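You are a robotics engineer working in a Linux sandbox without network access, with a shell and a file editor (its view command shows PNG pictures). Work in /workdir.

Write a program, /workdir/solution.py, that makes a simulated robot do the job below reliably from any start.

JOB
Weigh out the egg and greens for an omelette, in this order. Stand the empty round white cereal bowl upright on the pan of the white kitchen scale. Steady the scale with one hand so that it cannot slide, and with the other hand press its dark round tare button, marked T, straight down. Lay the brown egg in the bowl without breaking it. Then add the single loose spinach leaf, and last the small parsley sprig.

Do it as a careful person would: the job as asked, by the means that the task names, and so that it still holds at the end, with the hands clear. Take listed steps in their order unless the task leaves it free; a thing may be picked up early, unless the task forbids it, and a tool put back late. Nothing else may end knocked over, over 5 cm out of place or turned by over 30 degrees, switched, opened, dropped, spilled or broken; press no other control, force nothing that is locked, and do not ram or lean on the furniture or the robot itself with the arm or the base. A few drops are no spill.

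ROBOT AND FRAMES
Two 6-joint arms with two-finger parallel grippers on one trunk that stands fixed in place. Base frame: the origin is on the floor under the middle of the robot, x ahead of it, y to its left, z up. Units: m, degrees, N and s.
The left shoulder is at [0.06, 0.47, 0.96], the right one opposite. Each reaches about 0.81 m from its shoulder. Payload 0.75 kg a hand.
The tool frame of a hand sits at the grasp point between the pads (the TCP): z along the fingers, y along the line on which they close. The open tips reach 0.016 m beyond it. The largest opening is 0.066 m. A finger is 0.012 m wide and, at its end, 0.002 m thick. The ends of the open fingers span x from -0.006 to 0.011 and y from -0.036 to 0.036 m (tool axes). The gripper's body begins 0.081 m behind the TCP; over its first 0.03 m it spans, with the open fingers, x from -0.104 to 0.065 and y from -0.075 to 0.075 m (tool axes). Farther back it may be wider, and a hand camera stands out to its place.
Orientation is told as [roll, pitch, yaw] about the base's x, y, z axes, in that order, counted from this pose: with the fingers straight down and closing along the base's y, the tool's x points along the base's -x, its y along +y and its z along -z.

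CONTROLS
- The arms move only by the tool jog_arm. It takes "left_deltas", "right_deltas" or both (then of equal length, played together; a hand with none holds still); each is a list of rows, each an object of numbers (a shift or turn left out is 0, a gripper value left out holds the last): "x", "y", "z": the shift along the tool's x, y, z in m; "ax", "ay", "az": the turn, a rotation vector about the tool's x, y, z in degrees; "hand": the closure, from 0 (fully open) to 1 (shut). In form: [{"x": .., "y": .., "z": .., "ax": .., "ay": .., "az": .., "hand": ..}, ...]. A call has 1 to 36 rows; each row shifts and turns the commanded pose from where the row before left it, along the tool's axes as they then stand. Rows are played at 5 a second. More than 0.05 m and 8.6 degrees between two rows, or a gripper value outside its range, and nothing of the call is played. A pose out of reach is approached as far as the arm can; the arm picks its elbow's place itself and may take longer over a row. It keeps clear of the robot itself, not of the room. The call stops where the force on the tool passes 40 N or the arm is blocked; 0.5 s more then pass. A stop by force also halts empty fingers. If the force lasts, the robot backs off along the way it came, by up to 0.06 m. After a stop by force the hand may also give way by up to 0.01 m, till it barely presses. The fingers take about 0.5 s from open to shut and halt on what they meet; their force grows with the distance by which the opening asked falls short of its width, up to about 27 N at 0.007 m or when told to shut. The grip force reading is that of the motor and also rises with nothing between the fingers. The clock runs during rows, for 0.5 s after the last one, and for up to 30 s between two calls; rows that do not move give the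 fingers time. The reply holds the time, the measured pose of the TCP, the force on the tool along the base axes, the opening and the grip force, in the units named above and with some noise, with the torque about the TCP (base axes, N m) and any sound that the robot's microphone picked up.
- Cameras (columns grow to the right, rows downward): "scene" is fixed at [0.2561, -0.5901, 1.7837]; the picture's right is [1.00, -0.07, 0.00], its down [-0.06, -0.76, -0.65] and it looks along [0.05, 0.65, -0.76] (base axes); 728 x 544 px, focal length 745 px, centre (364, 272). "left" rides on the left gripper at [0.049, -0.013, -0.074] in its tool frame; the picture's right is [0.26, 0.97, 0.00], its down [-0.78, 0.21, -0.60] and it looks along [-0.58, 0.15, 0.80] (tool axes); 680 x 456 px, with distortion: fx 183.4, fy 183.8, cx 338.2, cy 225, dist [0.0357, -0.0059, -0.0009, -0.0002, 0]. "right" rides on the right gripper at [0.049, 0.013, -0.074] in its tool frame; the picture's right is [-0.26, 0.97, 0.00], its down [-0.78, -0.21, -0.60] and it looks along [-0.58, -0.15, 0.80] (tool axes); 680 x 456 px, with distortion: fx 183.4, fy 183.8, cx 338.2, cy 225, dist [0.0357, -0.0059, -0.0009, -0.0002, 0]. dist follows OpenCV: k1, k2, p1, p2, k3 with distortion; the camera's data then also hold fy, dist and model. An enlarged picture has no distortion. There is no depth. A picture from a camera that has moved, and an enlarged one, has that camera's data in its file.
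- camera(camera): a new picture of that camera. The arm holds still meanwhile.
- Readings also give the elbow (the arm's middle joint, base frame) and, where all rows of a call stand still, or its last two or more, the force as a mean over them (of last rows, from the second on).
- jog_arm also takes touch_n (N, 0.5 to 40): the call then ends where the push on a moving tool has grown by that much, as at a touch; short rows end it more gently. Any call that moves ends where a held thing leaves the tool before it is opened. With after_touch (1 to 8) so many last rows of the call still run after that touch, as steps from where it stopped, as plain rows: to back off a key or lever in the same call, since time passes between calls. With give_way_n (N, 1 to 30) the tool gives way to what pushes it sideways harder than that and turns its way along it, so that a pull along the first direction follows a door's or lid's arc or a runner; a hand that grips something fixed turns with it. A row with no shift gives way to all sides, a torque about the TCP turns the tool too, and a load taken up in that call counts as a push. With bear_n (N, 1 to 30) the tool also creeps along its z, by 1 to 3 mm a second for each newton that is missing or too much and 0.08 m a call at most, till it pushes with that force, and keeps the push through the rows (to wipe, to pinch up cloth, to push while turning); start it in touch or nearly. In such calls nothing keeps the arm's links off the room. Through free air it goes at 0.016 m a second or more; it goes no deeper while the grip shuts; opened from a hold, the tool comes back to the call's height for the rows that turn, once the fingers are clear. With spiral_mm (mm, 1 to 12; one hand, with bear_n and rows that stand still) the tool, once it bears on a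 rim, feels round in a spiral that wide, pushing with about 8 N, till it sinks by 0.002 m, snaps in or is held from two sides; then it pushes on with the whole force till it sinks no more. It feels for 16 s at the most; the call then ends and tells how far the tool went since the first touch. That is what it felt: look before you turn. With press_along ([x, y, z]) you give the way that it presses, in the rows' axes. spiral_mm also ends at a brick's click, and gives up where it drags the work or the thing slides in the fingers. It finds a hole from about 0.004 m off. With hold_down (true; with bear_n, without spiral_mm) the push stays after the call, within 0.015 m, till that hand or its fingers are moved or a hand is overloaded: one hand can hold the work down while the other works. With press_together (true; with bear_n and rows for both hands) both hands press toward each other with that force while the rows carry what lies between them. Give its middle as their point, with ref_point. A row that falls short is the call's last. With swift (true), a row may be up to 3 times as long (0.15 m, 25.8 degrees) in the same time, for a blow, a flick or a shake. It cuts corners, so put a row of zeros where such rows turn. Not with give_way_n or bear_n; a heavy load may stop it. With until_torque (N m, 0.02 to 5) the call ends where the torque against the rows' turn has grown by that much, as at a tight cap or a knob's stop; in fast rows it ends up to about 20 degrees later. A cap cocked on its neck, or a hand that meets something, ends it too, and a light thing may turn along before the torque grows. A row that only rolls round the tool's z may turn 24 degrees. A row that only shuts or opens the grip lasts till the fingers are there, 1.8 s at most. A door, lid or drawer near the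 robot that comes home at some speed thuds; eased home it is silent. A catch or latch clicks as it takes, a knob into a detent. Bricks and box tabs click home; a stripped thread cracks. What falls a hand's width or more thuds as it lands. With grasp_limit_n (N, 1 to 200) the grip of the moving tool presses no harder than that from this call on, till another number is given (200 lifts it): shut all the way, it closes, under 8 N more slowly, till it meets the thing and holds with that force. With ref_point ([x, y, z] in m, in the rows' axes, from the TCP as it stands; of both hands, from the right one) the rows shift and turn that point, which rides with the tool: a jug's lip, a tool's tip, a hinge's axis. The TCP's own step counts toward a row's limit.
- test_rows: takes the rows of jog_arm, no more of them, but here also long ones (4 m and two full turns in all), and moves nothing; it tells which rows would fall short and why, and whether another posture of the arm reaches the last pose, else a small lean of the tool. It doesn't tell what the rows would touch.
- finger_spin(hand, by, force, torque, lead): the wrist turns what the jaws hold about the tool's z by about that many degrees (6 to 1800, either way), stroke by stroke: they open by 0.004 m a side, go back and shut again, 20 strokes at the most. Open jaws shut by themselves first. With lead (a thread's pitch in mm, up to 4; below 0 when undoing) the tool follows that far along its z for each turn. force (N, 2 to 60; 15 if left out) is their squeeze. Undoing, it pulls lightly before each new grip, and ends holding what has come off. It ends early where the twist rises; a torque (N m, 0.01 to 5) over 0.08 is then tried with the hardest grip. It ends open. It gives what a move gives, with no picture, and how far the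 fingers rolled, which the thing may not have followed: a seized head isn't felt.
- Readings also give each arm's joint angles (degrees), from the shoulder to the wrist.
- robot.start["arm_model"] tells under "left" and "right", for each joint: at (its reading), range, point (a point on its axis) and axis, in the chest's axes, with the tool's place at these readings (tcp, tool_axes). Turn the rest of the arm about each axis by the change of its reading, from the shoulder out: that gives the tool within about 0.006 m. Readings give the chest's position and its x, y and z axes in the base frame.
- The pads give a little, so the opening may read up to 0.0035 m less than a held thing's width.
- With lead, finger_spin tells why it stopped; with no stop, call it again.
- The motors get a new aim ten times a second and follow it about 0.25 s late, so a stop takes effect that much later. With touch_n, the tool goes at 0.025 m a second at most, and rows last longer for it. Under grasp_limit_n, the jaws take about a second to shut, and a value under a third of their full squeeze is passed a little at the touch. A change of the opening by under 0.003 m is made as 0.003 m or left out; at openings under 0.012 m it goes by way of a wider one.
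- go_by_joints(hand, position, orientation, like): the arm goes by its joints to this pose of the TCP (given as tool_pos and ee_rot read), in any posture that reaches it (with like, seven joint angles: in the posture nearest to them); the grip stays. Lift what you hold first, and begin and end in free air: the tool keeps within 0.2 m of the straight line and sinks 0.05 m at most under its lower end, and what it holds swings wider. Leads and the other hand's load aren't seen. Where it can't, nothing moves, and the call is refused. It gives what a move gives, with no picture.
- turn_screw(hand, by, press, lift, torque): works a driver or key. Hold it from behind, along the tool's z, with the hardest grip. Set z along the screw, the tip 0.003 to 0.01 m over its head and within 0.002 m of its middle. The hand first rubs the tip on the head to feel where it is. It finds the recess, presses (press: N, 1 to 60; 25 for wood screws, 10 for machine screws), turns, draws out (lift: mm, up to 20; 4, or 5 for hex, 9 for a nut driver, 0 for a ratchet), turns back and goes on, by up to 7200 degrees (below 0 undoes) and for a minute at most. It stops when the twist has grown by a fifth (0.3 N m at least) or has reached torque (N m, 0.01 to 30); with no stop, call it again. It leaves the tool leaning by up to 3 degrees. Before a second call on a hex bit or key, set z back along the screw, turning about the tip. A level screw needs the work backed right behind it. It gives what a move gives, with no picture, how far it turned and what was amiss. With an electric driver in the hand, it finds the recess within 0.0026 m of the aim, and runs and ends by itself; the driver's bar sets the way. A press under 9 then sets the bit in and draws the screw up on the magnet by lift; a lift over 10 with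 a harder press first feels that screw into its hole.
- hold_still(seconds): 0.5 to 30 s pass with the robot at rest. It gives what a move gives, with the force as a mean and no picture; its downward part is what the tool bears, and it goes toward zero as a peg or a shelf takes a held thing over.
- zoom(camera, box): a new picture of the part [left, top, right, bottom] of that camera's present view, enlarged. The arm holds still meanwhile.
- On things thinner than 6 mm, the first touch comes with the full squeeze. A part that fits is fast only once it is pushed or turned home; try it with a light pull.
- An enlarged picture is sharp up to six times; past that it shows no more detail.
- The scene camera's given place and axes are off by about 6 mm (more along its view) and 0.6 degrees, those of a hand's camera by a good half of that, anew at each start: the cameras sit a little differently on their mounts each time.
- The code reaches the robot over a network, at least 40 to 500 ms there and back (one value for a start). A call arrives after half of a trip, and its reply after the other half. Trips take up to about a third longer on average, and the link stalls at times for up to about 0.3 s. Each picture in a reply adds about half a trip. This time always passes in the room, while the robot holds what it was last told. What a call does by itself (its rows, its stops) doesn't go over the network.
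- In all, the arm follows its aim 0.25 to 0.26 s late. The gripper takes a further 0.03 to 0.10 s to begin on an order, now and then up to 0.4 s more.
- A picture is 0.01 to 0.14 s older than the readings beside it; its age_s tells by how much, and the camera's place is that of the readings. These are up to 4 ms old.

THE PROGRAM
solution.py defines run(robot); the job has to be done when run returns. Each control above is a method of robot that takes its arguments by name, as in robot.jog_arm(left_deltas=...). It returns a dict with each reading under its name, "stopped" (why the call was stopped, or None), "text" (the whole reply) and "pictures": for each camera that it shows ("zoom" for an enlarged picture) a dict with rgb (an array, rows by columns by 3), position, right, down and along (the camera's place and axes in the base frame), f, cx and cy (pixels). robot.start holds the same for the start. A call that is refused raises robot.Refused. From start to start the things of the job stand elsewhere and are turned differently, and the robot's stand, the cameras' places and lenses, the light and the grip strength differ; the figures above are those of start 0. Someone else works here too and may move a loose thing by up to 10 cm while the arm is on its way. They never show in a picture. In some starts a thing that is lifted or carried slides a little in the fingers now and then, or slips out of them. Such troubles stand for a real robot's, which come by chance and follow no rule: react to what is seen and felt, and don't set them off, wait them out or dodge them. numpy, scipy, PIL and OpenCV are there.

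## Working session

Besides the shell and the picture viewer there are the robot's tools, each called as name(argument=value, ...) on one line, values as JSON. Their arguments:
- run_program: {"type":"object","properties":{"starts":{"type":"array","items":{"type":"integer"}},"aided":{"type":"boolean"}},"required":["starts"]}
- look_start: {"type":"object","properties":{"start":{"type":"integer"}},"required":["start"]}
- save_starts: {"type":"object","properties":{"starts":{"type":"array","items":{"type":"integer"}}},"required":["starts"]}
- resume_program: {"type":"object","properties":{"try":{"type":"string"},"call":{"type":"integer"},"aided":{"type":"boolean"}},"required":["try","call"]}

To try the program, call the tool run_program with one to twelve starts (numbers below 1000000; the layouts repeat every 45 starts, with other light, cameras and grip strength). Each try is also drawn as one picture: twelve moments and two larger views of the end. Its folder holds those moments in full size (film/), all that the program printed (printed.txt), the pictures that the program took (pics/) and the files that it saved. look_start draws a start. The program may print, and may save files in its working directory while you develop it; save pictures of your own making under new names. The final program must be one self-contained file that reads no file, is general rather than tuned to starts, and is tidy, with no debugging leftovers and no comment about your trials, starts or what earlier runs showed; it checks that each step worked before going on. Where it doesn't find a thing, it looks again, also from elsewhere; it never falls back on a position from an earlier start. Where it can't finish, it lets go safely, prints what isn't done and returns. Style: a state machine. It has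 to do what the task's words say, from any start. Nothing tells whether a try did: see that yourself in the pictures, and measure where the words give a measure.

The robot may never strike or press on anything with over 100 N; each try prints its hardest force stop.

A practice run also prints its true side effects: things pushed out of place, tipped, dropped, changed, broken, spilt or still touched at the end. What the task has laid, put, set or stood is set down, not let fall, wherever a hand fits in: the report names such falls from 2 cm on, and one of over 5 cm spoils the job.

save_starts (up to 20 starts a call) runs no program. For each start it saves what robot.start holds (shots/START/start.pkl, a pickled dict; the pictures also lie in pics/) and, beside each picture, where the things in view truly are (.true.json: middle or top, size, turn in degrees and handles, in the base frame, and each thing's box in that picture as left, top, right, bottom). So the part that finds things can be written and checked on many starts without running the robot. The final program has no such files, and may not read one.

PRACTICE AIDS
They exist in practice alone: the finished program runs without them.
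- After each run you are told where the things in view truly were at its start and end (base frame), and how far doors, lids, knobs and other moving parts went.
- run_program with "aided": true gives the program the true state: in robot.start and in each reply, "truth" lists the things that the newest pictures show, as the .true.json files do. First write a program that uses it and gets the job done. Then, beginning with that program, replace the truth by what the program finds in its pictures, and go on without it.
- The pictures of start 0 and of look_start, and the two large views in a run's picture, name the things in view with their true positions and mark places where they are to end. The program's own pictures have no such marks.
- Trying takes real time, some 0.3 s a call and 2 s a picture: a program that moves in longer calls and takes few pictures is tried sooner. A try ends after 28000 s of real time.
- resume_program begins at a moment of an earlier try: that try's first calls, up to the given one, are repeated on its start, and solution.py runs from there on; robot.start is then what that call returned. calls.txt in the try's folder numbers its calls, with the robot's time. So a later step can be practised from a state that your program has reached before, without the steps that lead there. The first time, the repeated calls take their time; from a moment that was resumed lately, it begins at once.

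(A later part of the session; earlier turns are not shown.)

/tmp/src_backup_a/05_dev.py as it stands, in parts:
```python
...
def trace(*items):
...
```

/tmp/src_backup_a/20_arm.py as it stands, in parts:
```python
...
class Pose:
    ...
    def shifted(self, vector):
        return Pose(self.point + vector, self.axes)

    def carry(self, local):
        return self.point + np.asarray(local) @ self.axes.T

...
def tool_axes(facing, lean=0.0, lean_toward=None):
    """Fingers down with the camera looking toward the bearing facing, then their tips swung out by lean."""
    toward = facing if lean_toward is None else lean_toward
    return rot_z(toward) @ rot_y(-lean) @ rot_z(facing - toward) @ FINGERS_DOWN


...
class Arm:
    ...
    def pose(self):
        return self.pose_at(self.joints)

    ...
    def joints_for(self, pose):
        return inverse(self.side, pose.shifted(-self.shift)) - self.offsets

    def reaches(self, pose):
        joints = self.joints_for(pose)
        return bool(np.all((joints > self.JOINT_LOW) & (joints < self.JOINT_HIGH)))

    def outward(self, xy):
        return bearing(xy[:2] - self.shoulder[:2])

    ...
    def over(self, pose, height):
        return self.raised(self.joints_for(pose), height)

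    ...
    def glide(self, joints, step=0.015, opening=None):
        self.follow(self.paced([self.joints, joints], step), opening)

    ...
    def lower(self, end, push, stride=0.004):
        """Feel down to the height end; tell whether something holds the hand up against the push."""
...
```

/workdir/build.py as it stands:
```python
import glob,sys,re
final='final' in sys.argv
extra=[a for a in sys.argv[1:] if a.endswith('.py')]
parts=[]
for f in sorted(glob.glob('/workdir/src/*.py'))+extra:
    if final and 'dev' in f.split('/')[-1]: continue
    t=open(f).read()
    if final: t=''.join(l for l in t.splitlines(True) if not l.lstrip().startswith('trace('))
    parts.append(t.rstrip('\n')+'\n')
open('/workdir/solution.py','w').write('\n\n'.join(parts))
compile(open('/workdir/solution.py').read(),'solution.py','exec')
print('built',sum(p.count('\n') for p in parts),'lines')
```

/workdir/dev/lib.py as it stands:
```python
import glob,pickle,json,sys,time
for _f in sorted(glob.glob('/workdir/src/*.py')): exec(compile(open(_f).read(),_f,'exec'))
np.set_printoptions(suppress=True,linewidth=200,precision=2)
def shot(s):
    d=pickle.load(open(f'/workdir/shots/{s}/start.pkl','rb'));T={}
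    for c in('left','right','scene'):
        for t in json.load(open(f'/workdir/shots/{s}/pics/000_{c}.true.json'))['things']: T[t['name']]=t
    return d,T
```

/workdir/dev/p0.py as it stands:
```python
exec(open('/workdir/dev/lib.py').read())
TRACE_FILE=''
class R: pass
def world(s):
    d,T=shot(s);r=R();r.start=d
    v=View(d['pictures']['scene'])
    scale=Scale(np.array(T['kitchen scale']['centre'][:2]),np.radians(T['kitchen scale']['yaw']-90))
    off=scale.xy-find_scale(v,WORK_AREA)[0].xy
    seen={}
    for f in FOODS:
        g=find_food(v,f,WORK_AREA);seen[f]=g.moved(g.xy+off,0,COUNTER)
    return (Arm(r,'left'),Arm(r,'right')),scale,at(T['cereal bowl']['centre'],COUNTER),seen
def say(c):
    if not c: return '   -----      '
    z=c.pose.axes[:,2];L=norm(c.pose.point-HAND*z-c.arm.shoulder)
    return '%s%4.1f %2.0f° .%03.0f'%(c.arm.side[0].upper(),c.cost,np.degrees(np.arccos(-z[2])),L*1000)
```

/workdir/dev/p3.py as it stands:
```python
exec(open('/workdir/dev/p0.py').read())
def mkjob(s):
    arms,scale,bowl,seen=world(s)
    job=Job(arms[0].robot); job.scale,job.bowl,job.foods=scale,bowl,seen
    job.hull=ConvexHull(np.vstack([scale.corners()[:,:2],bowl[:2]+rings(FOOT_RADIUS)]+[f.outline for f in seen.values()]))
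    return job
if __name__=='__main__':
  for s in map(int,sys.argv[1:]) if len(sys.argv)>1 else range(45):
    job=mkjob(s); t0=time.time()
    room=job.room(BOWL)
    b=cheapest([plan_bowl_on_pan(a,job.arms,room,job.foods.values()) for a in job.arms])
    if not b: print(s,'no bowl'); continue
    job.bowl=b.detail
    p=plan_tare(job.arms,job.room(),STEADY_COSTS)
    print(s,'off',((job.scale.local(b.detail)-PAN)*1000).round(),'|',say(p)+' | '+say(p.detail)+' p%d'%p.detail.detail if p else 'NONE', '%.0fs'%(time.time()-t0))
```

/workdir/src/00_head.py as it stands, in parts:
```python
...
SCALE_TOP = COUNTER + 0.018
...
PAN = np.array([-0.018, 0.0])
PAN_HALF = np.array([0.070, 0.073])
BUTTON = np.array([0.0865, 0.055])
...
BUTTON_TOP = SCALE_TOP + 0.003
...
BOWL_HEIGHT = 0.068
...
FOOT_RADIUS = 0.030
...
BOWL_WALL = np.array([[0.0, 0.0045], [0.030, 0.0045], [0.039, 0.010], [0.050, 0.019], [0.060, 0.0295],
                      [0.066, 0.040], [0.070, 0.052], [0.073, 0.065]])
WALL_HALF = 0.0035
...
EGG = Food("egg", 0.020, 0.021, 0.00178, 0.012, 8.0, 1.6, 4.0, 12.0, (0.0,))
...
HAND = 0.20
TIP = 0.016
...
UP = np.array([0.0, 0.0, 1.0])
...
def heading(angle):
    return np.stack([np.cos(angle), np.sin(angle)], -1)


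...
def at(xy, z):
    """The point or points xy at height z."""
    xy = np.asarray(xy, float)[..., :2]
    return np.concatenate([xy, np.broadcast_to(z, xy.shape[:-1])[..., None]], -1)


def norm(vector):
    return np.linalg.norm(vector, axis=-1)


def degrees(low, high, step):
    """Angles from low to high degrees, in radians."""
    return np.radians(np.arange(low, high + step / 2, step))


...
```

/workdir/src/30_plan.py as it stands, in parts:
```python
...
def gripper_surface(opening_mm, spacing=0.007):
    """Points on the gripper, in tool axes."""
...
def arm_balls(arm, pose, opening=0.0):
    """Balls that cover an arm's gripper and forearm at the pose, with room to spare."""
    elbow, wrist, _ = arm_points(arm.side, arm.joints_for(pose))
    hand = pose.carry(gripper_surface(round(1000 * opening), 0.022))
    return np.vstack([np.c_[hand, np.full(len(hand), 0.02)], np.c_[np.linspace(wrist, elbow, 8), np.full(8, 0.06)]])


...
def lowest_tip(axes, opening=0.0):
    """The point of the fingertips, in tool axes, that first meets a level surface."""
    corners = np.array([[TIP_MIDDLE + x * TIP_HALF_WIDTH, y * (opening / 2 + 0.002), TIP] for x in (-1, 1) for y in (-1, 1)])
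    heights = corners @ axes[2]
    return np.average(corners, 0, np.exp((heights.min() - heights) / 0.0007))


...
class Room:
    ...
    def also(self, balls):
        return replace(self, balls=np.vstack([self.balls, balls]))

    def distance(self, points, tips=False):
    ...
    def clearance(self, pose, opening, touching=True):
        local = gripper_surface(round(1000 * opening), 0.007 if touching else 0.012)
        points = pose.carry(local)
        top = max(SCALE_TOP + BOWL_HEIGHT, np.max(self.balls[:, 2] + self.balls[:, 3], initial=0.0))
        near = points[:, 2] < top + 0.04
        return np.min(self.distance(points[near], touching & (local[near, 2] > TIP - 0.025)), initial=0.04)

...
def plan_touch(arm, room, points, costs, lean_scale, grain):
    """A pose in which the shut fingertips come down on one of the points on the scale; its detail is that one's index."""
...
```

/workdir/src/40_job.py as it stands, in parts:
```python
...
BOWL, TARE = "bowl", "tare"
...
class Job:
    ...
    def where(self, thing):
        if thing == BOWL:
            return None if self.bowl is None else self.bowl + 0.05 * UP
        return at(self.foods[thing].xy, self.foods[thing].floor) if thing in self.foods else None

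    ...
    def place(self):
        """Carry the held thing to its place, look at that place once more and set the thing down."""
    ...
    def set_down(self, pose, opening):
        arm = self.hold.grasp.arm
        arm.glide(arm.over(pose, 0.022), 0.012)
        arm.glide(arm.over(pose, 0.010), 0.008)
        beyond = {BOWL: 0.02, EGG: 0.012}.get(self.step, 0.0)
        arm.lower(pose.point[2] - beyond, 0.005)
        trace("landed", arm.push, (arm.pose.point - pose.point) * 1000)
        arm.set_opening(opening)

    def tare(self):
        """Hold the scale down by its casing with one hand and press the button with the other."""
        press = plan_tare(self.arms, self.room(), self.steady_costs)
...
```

```bash
cd /workdir && cp -r src /tmp/src_backup_b && python3 - <<'EOF'
p='src/40_job.py'
t=open(p).read()
old='''        arm = self.hold.grasp.arm
        arm.glide(arm.over(pose, 0.022), 0.012)
        arm.glide(arm.over(pose, 0.010), 0.008)
        beyond = {BOWL: 0.02, EGG: 0.012}.get(self.step, 0.0)
        arm.lower(pose.point[2] - beyond, 0.005)
        trace('''
new='''        arm = self.hold.grasp.arm
        try:
            arm.glide(arm.over(pose, 0.022), 0.012)
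            arm.glide(arm.over(pose, 0.010), 0.008)
            arm.lower(pose.point[2] - {BOWL: 0.02, EGG: 0.012}.get(self.step, 0.0), 0.005)
        except Setback:
            # Greens that come to rest on something are pushed out of the light grip, and are down already.
            if self.step in (BOWL, EGG) or arm.pose.point[2] > pose.point[2] + 0.025:
                raise
        trace('''
assert old in t
open(p,'w').write(t.replace(old,new))
EOF
python3 build.py; cat dev/p8.py; cat dev/p6.py; cat shots/31/pics/*scene.true.json | head -60
```

```text
built 1918 lines
exec(open('/workdir/dev/p3.py').read().split("if __name__")[0])
job=mkjob(31); room=job.room(BOWL); sc0=job.scale
part=int(sys.argv[1])
for dist,direction,rot in [(d,a,r) for r in (0,-12,-22,12,22) for d,a in [(0,0),(.04,213),(.04,180),(.04,250),(.04,270)]][part::2]:
    sc=Scale(sc0.xy+dist*heading(np.radians(direction)),sc0.angle+np.radians(rot))
    best=None
    for off in [(0,0),(-.022,0),(-.016,.016),(-.016,-.016),(0,.022),(0,-.022),(-.033,0),(-.023,-.023),(-.023,.023)]:
        r=replace(room,scale=sc,bowl=at(sc.place(PAN+off),SCALE_TOP))
        p=plan_press(job.arms[1],r); c=p.cost+(norm(off)/0.012)**2
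        if best is None or c<best[0]: best=c,off,p,r
    t=plan_tare(job.arms,best[3],STEADY_COSTS)
    print(rot,dist,direction,'%.1f'%best[0],best[1],say(best[2]),'| steady',say(t.detail) if t else None,flush=True)
src=open('/workdir/dev/p3.py').read().split("if __name__")[0]
exec(src)
def bowl_plan(job):
    out=''
    for hop in range(3):
        grasps=[g for g in map(job.plan_grasp,job.arms) if g]
        opts=[(g,job.plan_delivery(g)) for g in grasps]
        if not opts: return out+' NO GRASP',False
        g,d=min(opts,key=lambda o:o[0].cost+o[1].cost)
        if not d: return out+' NO DELIVERY',False
        job.bowl=d.detail
        out+=' | %s > %s'%(say(g),say(d))
        if job.bowl_on_pan(): return out+' off %s'%((job.scale.local(d.detail)-PAN)*1000).round(),True
        out+=' relay %s'%d.detail.round(3)
    return out+' LOOP',False
if __name__=='__main__':
  for s in map(int,sys.argv[1:]) if len(sys.argv)>1 else range(45):
    job=mkjob(s); t0=time.time()
    out,ok=bowl_plan(job); t1=time.time()
    p=plan_tare(job.arms,job.room(),STEADY_COSTS) if ok else None
    print(s,out,'%.0fs'%(t1-t0),'|| tare',say(p) if p else 'NONE',flush=True)
{"time_s": 0.0, "things": [{"name": "cereal bowl", "centre": [0.512, 0.19, 0.934], "size": [0.15, 0.148, 0.068], "yaw": -84.0, "tilt": 0, "foot_top_z": [0.9, 0.968], "box": [407, 306, 494, 380]}, {"name": "kitchen scale pan", "top": [0.576, -0.121, 0.918], "size": [0.146, 0.14], "yaw": 93.0}, {"name": "kitchen scale", "centre": [0.594, -0.12, 0.909], "size": [0.17, 0.22, 0.018], "yaw": 93.0, "tilt": 0, "foot_top_z": [0.9, 0.918], "box": [208, 334, 319, 441]}, {"name": "kitchen scale tare button", "centre": [0.677, -0.06, 0.919], "handles": [[0.677, -0.06, 0.921]], "moves": "slides", "axis": [0.0, 0.0, -1.0], "now": -0.0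, "shut_open": [0.0, 0.002], "box": [289, 421, 300, 431]}, {"name": "egg", "centre": [0.382, -0.253, 0.919], "size": [0.042, 0.042, 0.055], "yaw": -66.0, "tilt": 98, "foot_top_z": [0.888, 0.95], "box": [204, 279, 226, 303]}, {"name": "spinach leaf", "centre": [0.512, -0.369, 0.904], "size": [0.063, 0.042, 0.008], "yaw": 134.0, "tilt": 10, "foot_top_z": [0.894, 0.913], "box": [120, 334, 154, 352]}, {"name": "parsley sprig", "centre": [0.375, -0.017, 0.921], "size": [0.092, 0.075, 0.038], "yaw": 148.0, "tilt": 21, "foot_top_z": [0.882, 0.959], "box": [316, 275, 348, 317]}]}
```

look_start(start=76)

```text
time: 0.0
left_tool_pos: [0.2795, 0.0797, 1.1541]
left_ee_rot: [0.6, 0.3, 0.0]
left_wrist_force: [1.2, -1.9, 1.8]
left_ft_torque: [0.04, 0.09, -0.03]
left_opening: 0.066
left_grasp_force: 0.1
left_joint angles: [60.6, 28.4, 0.0, 29.8, 0.0, 122.5, 60.6]
left_elbow: [0.156, 0.3002, 1.196]
right_tool_pos: [0.2625, -0.1241, 1.154]
right_ee_rot: [-0.7, 0.3, 0.1]
right_wrist_force: [-0.8, -0.3, -0.4]
right_ft_torque: [-0.01, -0.06, -0.01]
right_opening: 0.066
right_grasp_force: 0.1
right_joint angles: [59.7, 13.2, 0.0, 54.1, 0.0, 113.4, 59.5]
right_elbow: [0.124, -0.3612, 1.238]
chest position: [-0.0, 0.0001, 0.9601]
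chest axes: [[1.0, 0.0, 0.0], [0.0, 1.0, 0.0], [0.0, 0.0, 1.0]]
pictures: runs/029_start76/pics/000_scene.png, runs/029_start76/pics/000_right.png, runs/029_start76/pics/000_left.png
```

View /workdir/runs/029_start76/pics/000_scene.png

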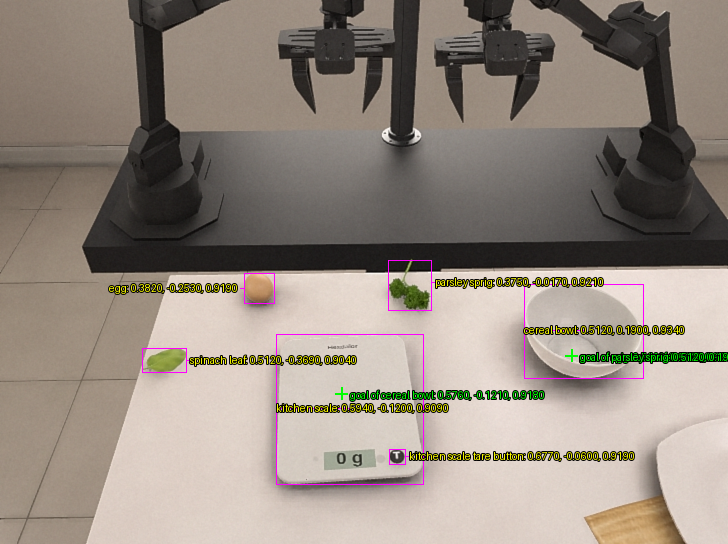

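```bash
cd /workdir && cat dev/p3.py; python3 - <<'EOF'
import json,glob,numpy as np
rows=[]
for s in range(45):
    t={x['name']:x for x in json.load(open(glob.glob(f'shots/{s}/pics/*scene.true.json')[0]))['things']}
    if 'kitchen scale tare button' not in t: print(s,'no button'); continue
    b=np.array(t['kitchen scale tare button']['centre'][:2])
    d=min(np.linalg.norm(b-[.06,y]) for y in (.47,-.47))
    rows.append((round(d,3),s,b.tolist()))
print(sorted(rows)[::-1][:12])
EOF
```

```text
exec(open('/workdir/dev/p0.py').read())
def mkjob(s):
    arms,scale,bowl,seen=world(s)
    job=Job(arms[0].robot); job.scale,job.bowl,job.foods=scale,bowl,seen
    job.hull=ConvexHull(np.vstack([scale.corners()[:,:2],bowl[:2]+rings(FOOT_RADIUS)]+[f.outline for f in seen.values()]))
    return job
if __name__=='__main__':
  for s in map(int,sys.argv[1:]) if len(sys.argv)>1 else range(45):
    job=mkjob(s); t0=time.time()
    room=job.room(BOWL)
    b=cheapest([plan_bowl_on_pan(a,job.arms,room,job.foods.values()) for a in job.arms])
    if not b: print(s,'no bowl'); continue
    job.bowl=b.detail
    p=plan_tare(job.arms,job.room(),STEADY_COSTS)
    print(s,'off',((job.scale.local(b.detail)-PAN)*1000).round(),'|',say(p)+' | '+say(p.detail)+' p%d'%p.detail.detail if p else 'NONE', '%.0fs'%(time.time()-t0))
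[(np.float64(0.741), 31, [0.677, -0.06]), (np.float64(0.691), 30, [0.568, 0.002]), (np.float64(0.685), 11, [0.585, 0.03]), (np.float64(0.67), 41, [0.58, 0.048]), (np.float64(0.662), 33, [0.61, 0.101]), (np.float64(0.651), 20, [0.574, -0.07]), (np.float64(0.645), 34, [0.594, 0.109]), (np.float64(0.643), 44, [0.57, 0.078]), (np.float64(0.635), 23, [0.548, -0.063]), (np.float64(0.631), 26, [0.604, -0.15]), (np.float64(0.616), 7, [0.527, 0.069]), (np.float64(0.607), 12, [0.459, 0.013])]
```

```bash
cd /workdir && cat dev/p0.py | head -30; nproc; cat > dev/p9.py <<'EOF'
exec(open('/workdir/dev/p3.py').read().split("if __name__")[0])
from scipy.optimize import differential_evolution
job=mkjob(31); room0=job.room(BOWL); sc=job.scale; arm=job.arms[1]
btn=at(sc.place(BUTTON),BUTTON_TOP); out=arm.outward(btn)
maxoff=float(sys.argv[1]); opening=float(sys.argv[2]); Lmax=float(sys.argv[3])
def build(x):
    lean,swerve,spin,r,a=x
    axes=tool_axes(out+swerve+spin,lean,out+swerve)
    off=r*heading(a)
    off=np.clip(off,-(PAN_HALF-FOOT_RADIUS),PAN_HALF-FOOT_RADIUS)
    pose=Pose(btn-axes@lowest_tip(axes,opening),axes)
    return pose,replace(room0,bowl=at(sc.place(PAN+off),SCALE_TOP),floor=SCALE_TOP),off
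def f(x):
    pose,room,off=build(x)
    L=norm(pose.point-HAND*pose.axes[:,2]-arm.shoulder)
    c=min(room.clearance(pose,opening),room.clearance(pose.shifted(.02*UP),opening))
    pen=0
    if opening>0:
        ys=opening*abs(pose.axes[2,1]); pen=max(0,.008-ys)*5
    return -c+5*max(L-Lmax,0)+(0 if arm.reaches(pose) else .05)+pen
r=differential_evolution(f,[(.5,1.4),(-1,1),(-3.1,3.1),(0,maxoff),(-np.pi,np.pi)],seed=1,popsize=25,maxiter=80,tol=1e-4,polish=False)
pose,room,off=build(r.x)
print(sys.argv[1:],'clear %.4f'%-r.fun,'lean,swerve,spin',np.degrees(r.x[:3]).round(),'off',(off*1000).round(),'L %.3f'%norm(pose.point-HAND*pose.axes[:,2]-arm.shoulder),'q',np.degrees(arm.joints_for(pose)).round())
beside=room.also(arm_balls(arm,pose,opening))
pl=np.array([[-.102,v] for v in (-.06,-.03,0,.03,.052,.07)]+[[u,.079] for u in (-.08,-.05,-.02,.01)])
st=plan_touch(job.arms[0],beside,at(sc.place(pl),SCALE_TOP),np.zeros(len(pl)),np.radians(35),2)
print('   steady',say(st) if st else None, pl[st.detail] if st else '')
EOF
for a in "0.033 0 0.598" "0.033 0.066 0.598" "0.045 0 0.598" "0.045 0.066 0.598" "0.058 0 0.598" "0.058 0.066 0.598"; do OMP_NUM_THREADS=1 timeout 500 python3 dev/p9.py $a & done; wait
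```

```text
exec(open('/workdir/dev/lib.py').read())
TRACE_FILE=''
class R: pass
def world(s):
    d,T=shot(s);r=R();r.start=d
    v=View(d['pictures']['scene'])
    scale=Scale(np.array(T['kitchen scale']['centre'][:2]),np.radians(T['kitchen scale']['yaw']-90))
    off=scale.xy-find_scale(v,WORK_AREA)[0].xy
    seen={}
    for f in FOODS:
        g=find_food(v,f,WORK_AREA);seen[f]=g.moved(g.xy+off,0,COUNTER)
    return (Arm(r,'left'),Arm(r,'right')),scale,at(T['cereal bowl']['centre'],COUNTER),seen
def say(c):
    if not c: return '   -----      '
    z=c.pose.axes[:,2];L=norm(c.pose.point-HAND*z-c.arm.shoulder)
    return '%s%4.1f %2.0f° .%03.0f'%(c.arm.side[0].upper(),c.cost,np.degrees(np.arccos(-z[2])),L*1000)
2
['0.058', '0.066', '0.598'] clear -0.0028 lean,swerve,spin [ 53.  -7. -13.] off [-18. -43.] L 0.593 q [ 39.  57.  35. -16.  36.  32.]
   steady L 2.8 48° .531 [-0.1   0.07]
['0.033', '0.066', '0.598'] clear -0.0026 lean,swerve,spin [ 58.  28. -35.] off [-21. -14.] L 0.591 q [ 28.  57.  37.  43.  42. -19.]
   steady L 1.3 40° .561 [-0.1   0.07]
['0.033', '0', '0.598'] clear -0.0029 lean,swerve,spin [49. -1. 20.] off [ 2. -2.] L 0.594 q [ 34.  57.  34.  -2.  40. -18.]
   steady L 1.3 40° .561 [-0.1   0.07]
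['0.045', '0', '0.598'] clear -0.0030 lean,swerve,spin [ 56. -11. -22.] off [-10. -35.] L 0.576 q [ 37.  52.  47. -27.  28.  54.]
   steady L 1.5 40° .558 [-0.1   0.07]
['0.045', '0.066', '0.598'] clear -0.0027 lean,swerve,spin [ 55.  20. -37.] off [-24.  16.] L 0.593 q [30. 56. 35. 30. 40. -1.]
   steady None 
['0.058', '0', '0.598'] clear -0.0029 lean,swerve,spin [ 52. -14.  72.] off [-35. -43.] L 0.591 q [ 38.  57.  37. -24.  39. -41.]
   steady L 8.0 56° .527 [-0.1   0.07]
```

```bash
cd /workdir && python3 - <<'EOF'
t=open('dev/p9.py').read()
t=t.replace("def f(x):","""def clear(room,pose):
    local=gripper_surface(round(1000*opening),0.009); pts=pose.carry(local)
    d=replace(room,bowl=None).distance(pts,local[:,2]>TIP-.025)
    o=pts-room.bowl; rr=norm(o[:,:2]); h=o[:,2]
    wall=np.interp(h,BOWL_WALL[1:,1],BOWL_WALL[1:,0])+WALL_HALF
    side=(rr-wall)*np.interp(h,[0,.04,.068],[.6,.85,1]); top=h-BOWL_HEIGHT
    b=np.where((side>0)&(top>0),np.hypot(side,top),np.maximum(side,top))
    return min(d.min(),b.min())
def f(x):""").replace("c=min(room.clearance(pose,opening),room.clearance(pose.shifted(.02*UP),opening))","c=clear(room,pose)")
open('dev/p9.py','w').write(t)
EOF
for a in "0.033 0 0.598" "0.033 0.066 0.598" "0.045 0 0.598" "0.045 0.066 0.598" "0.058 0 0.598" "0.058 0.066 0.598"; do OMP_NUM_THREADS=1 timeout 500 python3 dev/p9.py $a & done; wait
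```

```text
['0.033', '0', '0.598'] clear -0.0208 lean,swerve,spin [58. -5. -0.] off [-29. -15.] L 0.570 q [ 35.  51.  51. -15.  21.  17.]
   steady L 1.5 40° .561 [-0.1   0.07]
['0.045', '0', '0.598'] clear -0.0134 lean,swerve,spin [54. -5. -0.] off [-40. -21.] L 0.580 q [ 35.  53.  45. -10.  29.  12.]
   steady L 1.5 40° .558 [-0.1   0.07]
['0.058', '0', '0.598'] clear -0.0059 lean,swerve,spin [52.  3.  2.] off [-40. -42.] L 0.584 q [33. 54. 42.  5. 32. -8.]
   steady L 1.3 40° .561 [-0.1   0.07]
['0.033', '0.066', '0.598'] clear -0.0068 lean,swerve,spin [69. 33. 73.] off [-28.  18.] L 0.598 q [  23.   63.   30.   63.   46. -146.]
   steady None 
['0.058', '0.066', '0.598'] clear -0.0052 lean,swerve,spin [ 56. -15.  76.] off [-40. -42.] L 0.598 q [ 37.  59.  30. -25.  39. -46.]
   steady L 3.3 48° .532 [-0.1   0.07]
['0.045', '0.066', '0.598'] clear -0.0019 lean,swerve,spin [66. 31. 72.] off [-36.  27.] L 0.598 q [  24.   62.   30.   57.   45. -139.]
   steady None 
```

run_program(starts=[68,69,70,71,72,73,74,75,76,77,78,79], aided=true)

```text
start 68: the program ran to its end; ended at 280 s after 154 calls; force stops 0; side effects: none; picture: runs/030_start68/film.png
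truly, at the start (base frame, m): cereal bowl middle [0.42, 0.209, 0.934], turned 3.0 degrees; kitchen scale pan top [0.434, -0.089, 0.918], turned 75.0 degrees; kitchen scale middle [0.451, -0.094, 0.909], turned 75.0 degrees; kitchen scale tare button middle [0.548, -0.063, 0.919], slid to -0.0 (shut 0.0, open 0.002); egg middle [0.414, -0.285, 0.919], turned 113.0 degrees; spinach leaf middle [0.259, -0.18, 0.904], turned -2.0 degrees; parsley sprig middle [0.278, 0.183, 0.921], turned 84.0 degrees; top right island drawer middle [0.477, 0.02, 0.779], slid to 0.0 (shut 0.0, open 0.475)
truly, at the end (base frame, m): cereal bowl middle [0.415, -0.081, 0.952], turned -20.0 degrees; kitchen scale pan top [0.434, -0.089, 0.918], turned 75.0 degrees; kitchen scale middle [0.451, -0.094, 0.909], turned 75.0 degrees; kitchen scale tare button middle [0.548, -0.063, 0.919], slid to -0.0 (shut 0.0, open 0.002); egg middle [0.417, -0.076, 0.945], turned 133.0 degrees; spinach leaf middle [0.392, -0.098, 0.959], turned 58.0 degrees; parsley sprig middle [0.442, -0.055, 0.975], turned 76.0 degrees; square dinner plate middle [0.659, 0.453, 0.914], turned -83.0 degrees; china salt spoon middle [0.635, 0.669, 0.916], turned -57.0 degrees
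truly, parts that move: kitchen scale tare button slides from 0 (shut) to 2 (open) mm: -0 at the start, -0 to 2 on the way, -0 at the end; top right island drawer slides from 0 (shut) to 475 (open) mm: 0 at the start, 0 to 0 on the way, 0 at the end; dial turns from 0 (shut) to 355 (open) degrees: 0 at the start, 0 to 0 on the way, 0 at the end; second right island drawer slides from 0 (shut) to 475 (open) mm: 0 at the start, 0 to 0 on the way, 0 at the end
All done.

start 69: the program ran to its end; ended at 300 s after 185 calls; force stops 0; side effects: none; picture: runs/030_start69/film.png
truly, at the start (base frame, m): cereal bowl middle [0.424, 0.237, 0.934], turned 2.0 degrees; kitchen scale pan top [0.468, 0.04, 0.918], turned -90.0 degrees; kitchen scale middle [0.45, 0.04, 0.909], turned -90.0 degrees; kitchen scale tare button middle [0.364, -0.015, 0.919], slid to -0.0 (shut 0.0, open 0.002); egg middle [0.406, -0.132, 0.919], turned -60.0 degrees; spinach leaf middle [0.289, -0.186, 0.904], turned 17.0 degrees; parsley sprig middle [0.268, 0.238, 0.921], turned -10.0 degrees
truly, at the end (base frame, m): cereal bowl middle [0.466, 0.026, 0.952], turned -18.0 degrees; kitchen scale pan top [0.468, 0.04, 0.918], turned -90.0 degrees; kitchen scale middle [0.45, 0.04, 0.909], turned -90.0 degrees; kitchen scale tare button middle [0.364, -0.015, 0.919], slid to -0.0 (shut 0.0, open 0.002); egg middle [0.475, 0.034, 0.945], turned -48.0 degrees; spinach leaf middle [0.448, 0.041, 0.947], turned 100.0 degrees; parsley sprig middle [0.455, 0.018, 0.976], turned 5.0 degrees; square dinner plate middle [0.659, 0.503, 0.914], turned -83.0 degrees; china garlic spoon middle [0.585, 0.695, 0.916], turned -59.0 degrees
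truly, parts that move: kitchen scale tare button slides from 0 (shut) to 2 (open) mm: -0 at the start, -0 to 2 on the way, -0 at the end; top right island drawer slides from 0 (shut) to 475 (open) mm: 0 at the start, 0 to 0 on the way, 0 at the end; dial turns from 0 (shut) to 355 (open) degrees: 0 at the start, 0 to 0 on the way, 0 at the end; second right island drawer slides from 0 (shut) to 475 (open) mm: 0 at the start, 0 to 0 on the way, 0 at the end
While standing the bowl on the scale: it is no longer where it was.
While adding the parsley sprig: the left arm was stopped in row 5 (left hand): the held thing left the tool.
All done.

start 70: the program ran to its end; ended at 308 s after 190 calls; force stops 0; side effects: none; picture: runs/030_start70/film.png
truly, at the start (base frame, m): cereal bowl middle [0.469, 0.254, 0.934], turned 89.0 degrees; kitchen scale pan top [0.523, -0.072, 0.918], turned -176.0 degrees; kitchen scale middle [0.522, -0.054, 0.909], turned -176.0 degrees; kitchen scale tare button middle [0.461, 0.028, 0.919], slid to -0.0 (shut 0.0, open 0.002); egg middle [0.482, -0.309, 0.919], turned 10.0 degrees; spinach leaf middle [0.333, -0.195, 0.904], turned 130.0 degrees; parsley sprig middle [0.323, 0.177, 0.921], turned 172.0 degrees
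truly, at the end (base frame, m): cereal bowl middle [0.521, -0.076, 0.952], turned 33.0 degrees; kitchen scale pan top [0.523, -0.072, 0.918], turned -176.0 degrees; kitchen scale middle [0.522, -0.054, 0.909], turned -176.0 degrees; kitchen scale tare button middle [0.461, 0.028, 0.919], slid to -0.0 (shut 0.0, open 0.002); egg middle [0.527, -0.072, 0.945], turned -40.0 degrees; spinach leaf middle [0.506, -0.09, 0.954], turned 43.0 degrees; parsley sprig middle [0.498, -0.067, 0.989], turned 169.0 degrees; china garlic spoon middle [0.635, 0.595, 0.916], turned -59.0 degrees
truly, parts that move: kitchen scale tare button slides from 0 (shut) to 2 (open) mm: -0 at the start, -0 to 2 on the way, -0 at the end; top right island drawer slides from 0 (shut) to 475 (open) mm: 0 at the start, 0 to 0 on the way, 0 at the end; dial turns from 0 (shut) to 355 (open) degrees: 0 at the start, 0 to 0 on the way, 0 at the end; second right island drawer slides from 0 (shut) to 475 (open) mm: 0 at the start, 0 to 0 on the way, 0 at the end
All done.

start 71: the program ran to its end; ended at 302 s after 189 calls; force stops 0; side effects: none; picture: runs/030_start71/film.png
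truly, at the start (base frame, m): cereal bowl middle [0.404, 0.268, 0.934], turned -68.0 degrees; kitchen scale pan top [0.542, -0.05, 0.918], turned 4.0 degrees; kitchen scale middle [0.543, -0.068, 0.909], turned 4.0 degrees; kitchen scale tare button middle [0.604, -0.15, 0.919], slid to -0.0 (shut 0.0, open 0.002); egg middle [0.501, -0.327, 0.919], turned 54.0 degrees; spinach leaf middle [0.316, -0.215, 0.904], turned 76.0 degrees; parsley sprig middle [0.336, 0.06, 0.921], turned 124.0 degrees
truly, at the end (base frame, m): cereal bowl middle [0.534, -0.057, 0.952], turned -88.0 degrees; kitchen scale pan top [0.542, -0.05, 0.918], turned 4.0 degrees; kitchen scale middle [0.543, -0.068, 0.909], turned 4.0 degrees; kitchen scale tare button middle [0.604, -0.15, 0.919], slid to -0.0 (shut 0.0, open 0.002); egg middle [0.544, -0.046, 0.945], turned 130.0 degrees; spinach leaf middle [0.513, -0.07, 0.949], turned 0.0 degrees; parsley sprig middle [0.518, -0.082, 0.974], turned 155.0 degrees; china garlic spoon middle [0.635, 0.595, 0.916], turned -59.0 degrees
truly, parts that move: kitchen scale tare button slides from 0 (shut) to 2 (open) mm: -0 at the start, -0 to 2 on the way, -0 at the end; top right island drawer slides from 0 (shut) to 475 (open) mm: 0 at the start, 0 to 0 on the way, 0 at the end; dial turns from 0 (shut) to 355 (open) degrees: 0 at the start, 0 to 0 on the way, 0 at the end; second right island drawer slides from 0 (shut) to 475 (open) mm: 0 at the start, 0 to 0 on the way, 0 at the end; third right island drawer slides from 0 (shut) to 475 (open) mm: 0 at the start, 0 to 0 on the way, 0 at the end
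All done.

start 72: the program ran to its end; ended at 319 s after 221 calls; force stops 0; side effects: none; picture: runs/030_start72/film.png
truly, at the start (base frame, m): cereal bowl middle [0.48, 0.25, 0.934], turned -90.0 degrees; kitchen scale pan top [0.518, 0.04, 0.918], turned -90.0 degrees; kitchen scale middle [0.5, 0.04, 0.909], turned -90.0 degrees; kitchen scale tare button middle [0.414, -0.015, 0.919], slid to -0.0 (shut 0.0, open 0.002); egg middle [0.404, -0.185, 0.919], turned -12.0 degrees; spinach leaf middle [0.342, -0.109, 0.904], turned 123.0 degrees; parsley sprig middle [0.311, 0.238, 0.921], turned 73.0 degrees
truly, at the end (base frame, m): cereal bowl middle [0.521, 0.044, 0.952], turned -102.0 degrees; kitchen scale pan top [0.518, 0.04, 0.918], turned -90.0 degrees; kitchen scale middle [0.5, 0.04, 0.909], turned -90.0 degrees; kitchen scale tare button middle [0.414, -0.015, 0.919], slid to -0.0 (shut 0.0, open 0.002); egg middle [0.525, 0.028, 0.945], turned 71.0 degrees; spinach leaf middle [0.532, 0.062, 0.944], turned 140.0 degrees; parsley sprig middle [0.541, 0.04, 0.98], turned 135.0 degrees
truly, parts that move: kitchen scale tare button slides from 0 (shut) to 2 (open) mm: -0 at the start, -0 to 2 on the way, -0 at the end; top right island drawer slides from 0 (shut) to 475 (open) mm: 0 at the start, 0 to 0 on the way, 0 at the end; second right island drawer slides from 0 (shut) to 475 (open) mm: 0 at the start, 0 to 0 on the way, 0 at the end; dial turns from 0 (shut) to 355 (open) degrees: 0 at the start, 0 to 0 on the way, 0 at the end
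All done.

start 73: the program ran to its end; ended at 235 s after 152 calls; force stops 0; side effects: none; picture: runs/030_start73/film.png
truly, at the start (base frame, m): cereal bowl middle [0.43, 0.15, 0.934], turned -90.0 degrees; kitchen scale pan top [0.468, -0.06, 0.918], turned -90.0 degrees; kitchen scale middle [0.45, -0.06, 0.909], turned -90.0 degrees; kitchen scale tare button middle [0.364, -0.115, 0.919], slid to -0.0 (shut 0.0, open 0.002); egg middle [0.492, -0.292, 0.919], turned 148.0 degrees; spinach leaf middle [0.37, -0.213, 0.904], turned -67.0 degrees; parsley sprig middle [0.283, 0.113, 0.921], turned 1.0 degrees; top right island drawer middle [0.477, -0.03, 0.779], slid to 0.0 (shut 0.0, open 0.475)
truly, at the end (base frame, m): cereal bowl middle [0.461, -0.059, 0.952], turned -101.0 degrees; kitchen scale pan top [0.468, -0.06, 0.918], turned -90.0 degrees; kitchen scale middle [0.45, -0.06, 0.909], turned -90.0 degrees; kitchen scale tare button middle [0.364, -0.115, 0.919], slid to -0.0 (shut 0.0, open 0.002); egg middle [0.468, -0.051, 0.945], turned 132.0 degrees; spinach leaf middle [0.471, -0.079, 0.947], turned 178.0 degrees; parsley sprig middle [0.442, -0.024, 0.974], turned 103.0 degrees; china garlic spoon middle [0.585, 0.595, 0.916], turned -59.0 degrees; square dinner plate middle [0.659, 0.402, 0.914], turned -83.0 degrees; china salt spoon middle [0.636, 0.619, 0.916], turned -57.0 degrees; mushroom slice middle [0.659, 0.686, 0.955], turned -180.0 degrees
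truly, parts that move: kitchen scale tare button slides from 0 (shut) to 2 (open) mm: -0 at the start, -0 to 2 on the way, -0 at the end; top right island drawer slides from 0 (shut) to 475 (open) mm: 0 at the start, 0 to 0 on the way, 0 at the end; second right island drawer slides from 0 (shut) to 475 (open) mm: 0 at the start, 0 to 0 on the way, 0 at the end; dial turns from 0 (shut) to 355 (open) degrees: 0 at the start, 0 to 0 on the way, 0 at the end
All done.

start 74: the program ran to its end; ended at 289 s after 162 calls; force stops 0; side effects: none; picture: runs/030_start74/film.png
truly, at the start (base frame, m): cereal bowl middle [0.43, 0.15, 0.934], turned -90.0 degrees; kitchen scale pan top [0.478, -0.044, 0.918], turned -9.0 degrees; kitchen scale middle [0.475, -0.062, 0.909], turned -9.0 degrees; kitchen scale tare button middle [0.516, -0.155, 0.919], slid to -0.0 (shut 0.0, open 0.002); egg middle [0.454, -0.282, 0.919], turned -5.0 degrees; spinach leaf middle [0.287, -0.11, 0.904], turned 67.0 degrees; parsley sprig middle [0.281, 0.205, 0.921], turned -111.0 degrees; top right island drawer middle [0.477, -0.03, 0.779], slid to 0.0 (shut 0.0, open 0.475)
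truly, at the end (base frame, m): cereal bowl middle [0.487, -0.049, 0.952], turned -100.0 degrees; kitchen scale pan top [0.478, -0.044, 0.918], turned -9.0 degrees; kitchen scale middle [0.475, -0.062, 0.909], turned -9.0 degrees; kitchen scale tare button middle [0.516, -0.155, 0.919], slid to -0.0 (shut 0.0, open 0.002); egg middle [0.49, -0.033, 0.945], turned -40.0 degrees; spinach leaf middle [0.465, -0.057, 0.951], turned 60.0 degrees; parsley sprig middle [0.472, -0.075, 0.987], turned -121.0 degrees; china garlic spoon middle [0.585, 0.595, 0.916], turned -59.0 degrees; square dinner plate middle [0.659, 0.403, 0.914], turned -83.0 degrees; china salt spoon middle [0.635, 0.619, 0.916], turned -57.0 degrees; mushroom slice middle [0.659, 0.686, 0.955], turned -180.0 degrees; mushroom slice middle [0.667, 0.684, 0.962], turned -27.0 degrees
truly, parts that move: kitchen scale tare button slides from 0 (shut) to 2 (open) mm: -0 at the start, -0 to 2 on the way, -0 at the end; top right island drawer slides from 0 (shut) to 475 (open) mm: 0 at the start, 0 to 0 on the way, 0 at the end; dial turns from 0 (shut) to 355 (open) degrees: 0 at the start, 0 to 0 on the way, 0 at the end; second right island drawer slides from 0 (shut) to 475 (open) mm: 0 at the start, 0 to 0 on the way, 0 at the end
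All done.

start 75: the program ran to its end; ended at 321 s after 167 calls; force stops 0; side effects: none; picture: runs/030_start75/film.png
truly, at the start (base frame, m): cereal bowl middle [0.419, 0.146, 0.934], turned -167.0 degrees; kitchen scale pan top [0.478, -0.074, 0.918], turned 103.0 degrees; kitchen scale middle [0.496, -0.07, 0.909], turned 103.0 degrees; kitchen scale tare button middle [0.568, 0.003, 0.919], slid to -0.0 (shut 0.0, open 0.002); egg middle [0.358, -0.305, 0.919], turned -107.0 degrees; spinach leaf middle [0.271, -0.278, 0.904], turned 126.0 degrees; parsley sprig middle [0.252, 0.07, 0.92], turned 91.0 degrees; top right island drawer middle [0.477, -0.08, 0.779], slid to 0.0 (shut 0.0, open 0.475)
truly, at the end (base frame, m): cereal bowl middle [0.471, -0.074, 0.952], turned 179.0 degrees; kitchen scale pan top [0.478, -0.074, 0.918], turned 103.0 degrees; kitchen scale middle [0.496, -0.07, 0.909], turned 103.0 degrees; kitchen scale tare button middle [0.568, 0.003, 0.919], slid to -0.0 (shut 0.0, open 0.002); egg middle [0.471, -0.072, 0.945], turned -53.0 degrees; spinach leaf middle [0.45, -0.087, 0.96], turned 35.0 degrees; parsley sprig middle [0.494, -0.104, 0.974], turned -13.0 degrees; china garlic spoon middle [0.585, 0.545, 0.916], turned -59.0 degrees; china salt spoon middle [0.635, 0.569, 0.916], turned -57.0 degrees; mushroom slice middle [0.659, 0.636, 0.955], turned -180.0 degrees; mushroom slice middle [0.667, 0.634, 0.962], turned -27.0 degrees; square dinner plate middle [0.659, 0.353, 0.914], turned -83.0 degrees; mushroom slice middle [0.658, 0.669, 0.953], turned -144.0 degrees
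truly, parts that move: kitchen scale tare button slides from 0 (shut) to 2 (open) mm: -0 at the start, -0 to 2 on the way, -0 at the end; top right island drawer slides from 0 (shut) to 475 (open) mm: 0 at the start, 0 to 0 on the way, 0 at the end; dial turns from 0 (shut) to 355 (open) degrees: 0 at the start, 0 to 0 on the way, 0 at the end; second right island drawer slides from 0 (shut) to 475 (open) mm: 0 at the start, 0 to 0 on the way, 0 at the end
While taring the scale: something is in the fingers' way.
All done.

start 76: the program ran to its end; ended at 142 s after 90 calls; force stops 0; side effects: none; picture: runs/030_start76/film.png
truly, at the start (base frame, m): cereal bowl middle [0.512, 0.19, 0.934], turned -84.0 degrees; kitchen scale pan top [0.576, -0.121, 0.918], turned 93.0 degrees; kitchen scale middle [0.594, -0.12, 0.909], turned 93.0 degrees; kitchen scale tare button middle [0.677, -0.06, 0.919], slid to -0.0 (shut 0.0, open 0.002); egg middle [0.382, -0.253, 0.919], turned -66.0 degrees; spinach leaf middle [0.512, -0.369, 0.904], turned 134.0 degrees; parsley sprig middle [0.375, -0.017, 0.921], turned 148.0 degrees
truly, at the end (base frame, m): cereal bowl middle [0.568, -0.124, 0.952], turned -121.0 degrees; kitchen scale pan top [0.576, -0.121, 0.918], turned 93.0 degrees; kitchen scale middle [0.594, -0.12, 0.909], turned 93.0 degrees; kitchen scale tare button middle [0.677, -0.06, 0.919], slid to -0.0 (shut 0.0, open 0.002); egg middle [0.382, -0.253, 0.919], turned -66.0 degrees; spinach leaf middle [0.512, -0.369, 0.904], turned 134.0 degrees; parsley sprig middle [0.375, -0.017, 0.921], turned 148.0 degrees; china garlic spoon middle [0.685, 0.545, 0.916], turned -59.0 degrees
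truly, parts that move: kitchen scale tare button slides from 0 (shut) to 2 (open) mm: -0 at the start, -0 to -0 on the way, -0 at the end; top right island drawer slides from 0 (shut) to 475 (open) mm: 0 at the start, 0 to 0 on the way, 0 at the end; dial turns from 0 (shut) to 355 (open) degrees: 0 at the start, 0 to 0 on the way, 0 at the end; second right island drawer slides from 0 (shut) to 475 (open) mm: 0 at the start, 0 to 0 on the way, 0 at the end
While taring the scale: the hands do not reach the button and the casing together.
While taring the scale: the hands do not reach the button and the casing together.
While taring the scale: the hands do not reach the button and the casing together.
While taring the scale: the hands do not reach the button and the casing together.
While taring the scale: the hands do not reach the button and the casing together.
While taring the scale: the hands do not reach the button and the casing together.
While taring the scale: the hands do not reach the button and the casing together.
While taring the scale: the hands do not reach the button and the casing together.
While taring the scale: the hands do not reach the button and the casing together.
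While taring the scale: the hands do not reach the button and the casing together.
While taring the scale: the hands do not reach the button and the casing together.
While taring the scale: the hands do not reach the button and the casing together.
Not done: taring the scale; laying the egg in the bowl; adding the spinach leaf; adding the parsley sprig.

start 77: the program ran to its end; ended at 303 s after 188 calls; force stops 0; side effects: none; picture: runs/030_start77/film.png
truly, at the start (base frame, m): cereal bowl middle [0.337, 0.166, 0.934], turned 162.0 degrees; kitchen scale pan top [0.48, -0.134, 0.918], turned -175.0 degrees; kitchen scale middle [0.478, -0.116, 0.909], turned -175.0 degrees; kitchen scale tare button middle [0.416, -0.035, 0.919], slid to -0.0 (shut 0.0, open 0.002); egg middle [0.391, -0.247, 0.919], turned -79.0 degrees; spinach leaf middle [0.286, -0.285, 0.904], turned 108.0 degrees; parsley sprig middle [0.266, -0.048, 0.921], turned 105.0 degrees; top right island drawer middle [0.477, -0.08, 0.779], slid to 0.0 (shut 0.0, open 0.475)
truly, at the end (base frame, m): cereal bowl middle [0.484, -0.136, 0.952], turned 129.0 degrees; kitchen scale pan top [0.48, -0.134, 0.918], turned -175.0 degrees; kitchen scale middle [0.478, -0.116, 0.909], turned -175.0 degrees; kitchen scale tare button middle [0.416, -0.035, 0.919], slid to -0.0 (shut 0.0, open 0.002); egg middle [0.486, -0.136, 0.945], turned -67.0 degrees; spinach leaf middle [0.466, -0.151, 0.956], turned 25.0 degrees; parsley sprig middle [0.489, -0.156, 0.982], turned 6.0 degrees; china garlic spoon middle [0.585, 0.545, 0.916], turned -59.0 degrees; china salt spoon middle [0.635, 0.569, 0.916], turned -57.0 degrees; mushroom slice middle [0.659, 0.636,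 0.955], turned -180.0 degrees; mushroom slice middle [0.667, 0.634, 0.962], turned -27.0 degrees; square dinner plate middle [0.659, 0.353, 0.914], turned -83.0 degrees; mushroom slice middle [0.658, 0.669, 0.953], turned -144.0 degrees; mushroom slice middle [0.684, 0.629, 0.952], turned -15.0 degrees; mushroom slice middle [0.666, 0.675, 0.959], turned 174.0 degrees
truly, parts that move: kitchen scale tare button slides from 0 (shut) to 2 (open) mm: -0 at the start, -0 to 2 on the way, -0 at the end; top right island drawer slides from 0 (shut) to 475 (open) mm: 0 at the start, 0 to 0 on the way, 0 at the end; dial turns from 0 (shut) to 355 (open) degrees: 0 at the start, 0 to 0 on the way, 0 at the end
All done.

start 78: the program ran to its end; ended at 352 s after 208 calls; force stops 0; side effects: none; picture: runs/030_start78/film.png
truly, at the start (base frame, m): cereal bowl middle [0.439, 0.377, 0.934], turned 23.0 degrees; kitchen scale pan top [0.511, 0.037, 0.918], turned 95.0 degrees; kitchen scale middle [0.529, 0.039, 0.909], turned 95.0 degrees; kitchen scale tare button middle [0.61, 0.101, 0.919], slid to -0.0 (shut 0.0, open 0.002); egg middle [0.466, -0.187, 0.919], turned -53.0 degrees; spinach leaf middle [0.334, -0.215, 0.904], turned -112.0 degrees; parsley sprig middle [0.311, 0.182, 0.921], turned 108.0 degrees
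truly, at the end (base frame, m): cereal bowl middle [0.503, 0.037, 0.952], turned -13.0 degrees; kitchen scale pan top [0.511, 0.037, 0.918], turned 95.0 degrees; kitchen scale middle [0.529, 0.039, 0.909], turned 95.0 degrees; kitchen scale tare button middle [0.61, 0.101, 0.919], slid to -0.0 (shut 0.0, open 0.002); egg middle [0.512, 0.02, 0.945], turned 36.0 degrees; spinach leaf middle [0.511, 0.054, 0.945], turned -8.0 degrees; parsley sprig middle [0.478, 0.029, 0.972], turned 94.0 degrees
truly, parts that move: kitchen scale tare button slides from 0 (shut) to 2 (open) mm: -0 at the start, -0 to 2 on the way, -0 at the end; top right island drawer slides from 0 (shut) to 475 (open) mm: 0 at the start, 0 to 0 on the way, 0 at the end; dial turns from 0 (shut) to 355 (open) degrees: 0 at the start, 0 to 0 on the way, 0 at the end; second right island drawer slides from 0 (shut) to 475 (open) mm: 0 at the start, 0 to 0 on the way, 0 at the end
All done.

start 79: the program ran to its end; ended at 295 s after 184 calls; force stops 0; side effects: none; picture: runs/030_start79/film.png
truly, at the start (base frame, m): cereal bowl middle [0.437, 0.317, 0.934], turned -90.0 degrees; kitchen scale pan top [0.498, 0.041, 0.918], turned 98.0 degrees; kitchen scale middle [0.516, 0.043, 0.909], turned 98.0 degrees; kitchen scale tare button middle [0.594, 0.109, 0.919], slid to -0.0 (shut 0.0, open 0.002); egg middle [0.551, -0.239, 0.919], turned 110.0 degrees; spinach leaf middle [0.325, -0.164, 0.904], turned 6.0 degrees; parsley sprig middle [0.33, 0.174, 0.921], turned -72.0 degrees
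truly, at the end (base frame, m): cereal bowl middle [0.486, 0.044, 0.952], turned -113.0 degrees; kitchen scale pan top [0.498, 0.041, 0.918], turned 98.0 degrees; kitchen scale middle [0.516, 0.043, 0.909], turned 98.0 degrees; kitchen scale tare button middle [0.594, 0.109, 0.919], slid to -0.0 (shut 0.0, open 0.002); egg middle [0.488, 0.039, 0.945], turned 51.0 degrees; spinach leaf middle [0.464, 0.029, 0.958], turned 66.0 degrees; parsley sprig middle [0.518, 0.057, 0.972], turned -26.0 degrees
truly, parts that move: kitchen scale tare button slides from 0 (shut) to 2 (open) mm: -0 at the start, -0 to 2 on the way, -0 at the end; top right island drawer slides from 0 (shut) to 475 (open) mm: 0 at the start, 0 to 0 on the way, 0 at the end; dial turns from 0 (shut) to 355 (open) degrees: 0 at the start, 0 to 0 on the way, 0 at the end; second right island drawer slides from 0 (shut) to 475 (open) mm: 0 at the start, 0 to 0 on the way, 0 at the end; third right island drawer slides from 0 (shut) to 475 (open) mm: 0 at the start, 0 to 0 on the way, 0 at the end
All done.
```

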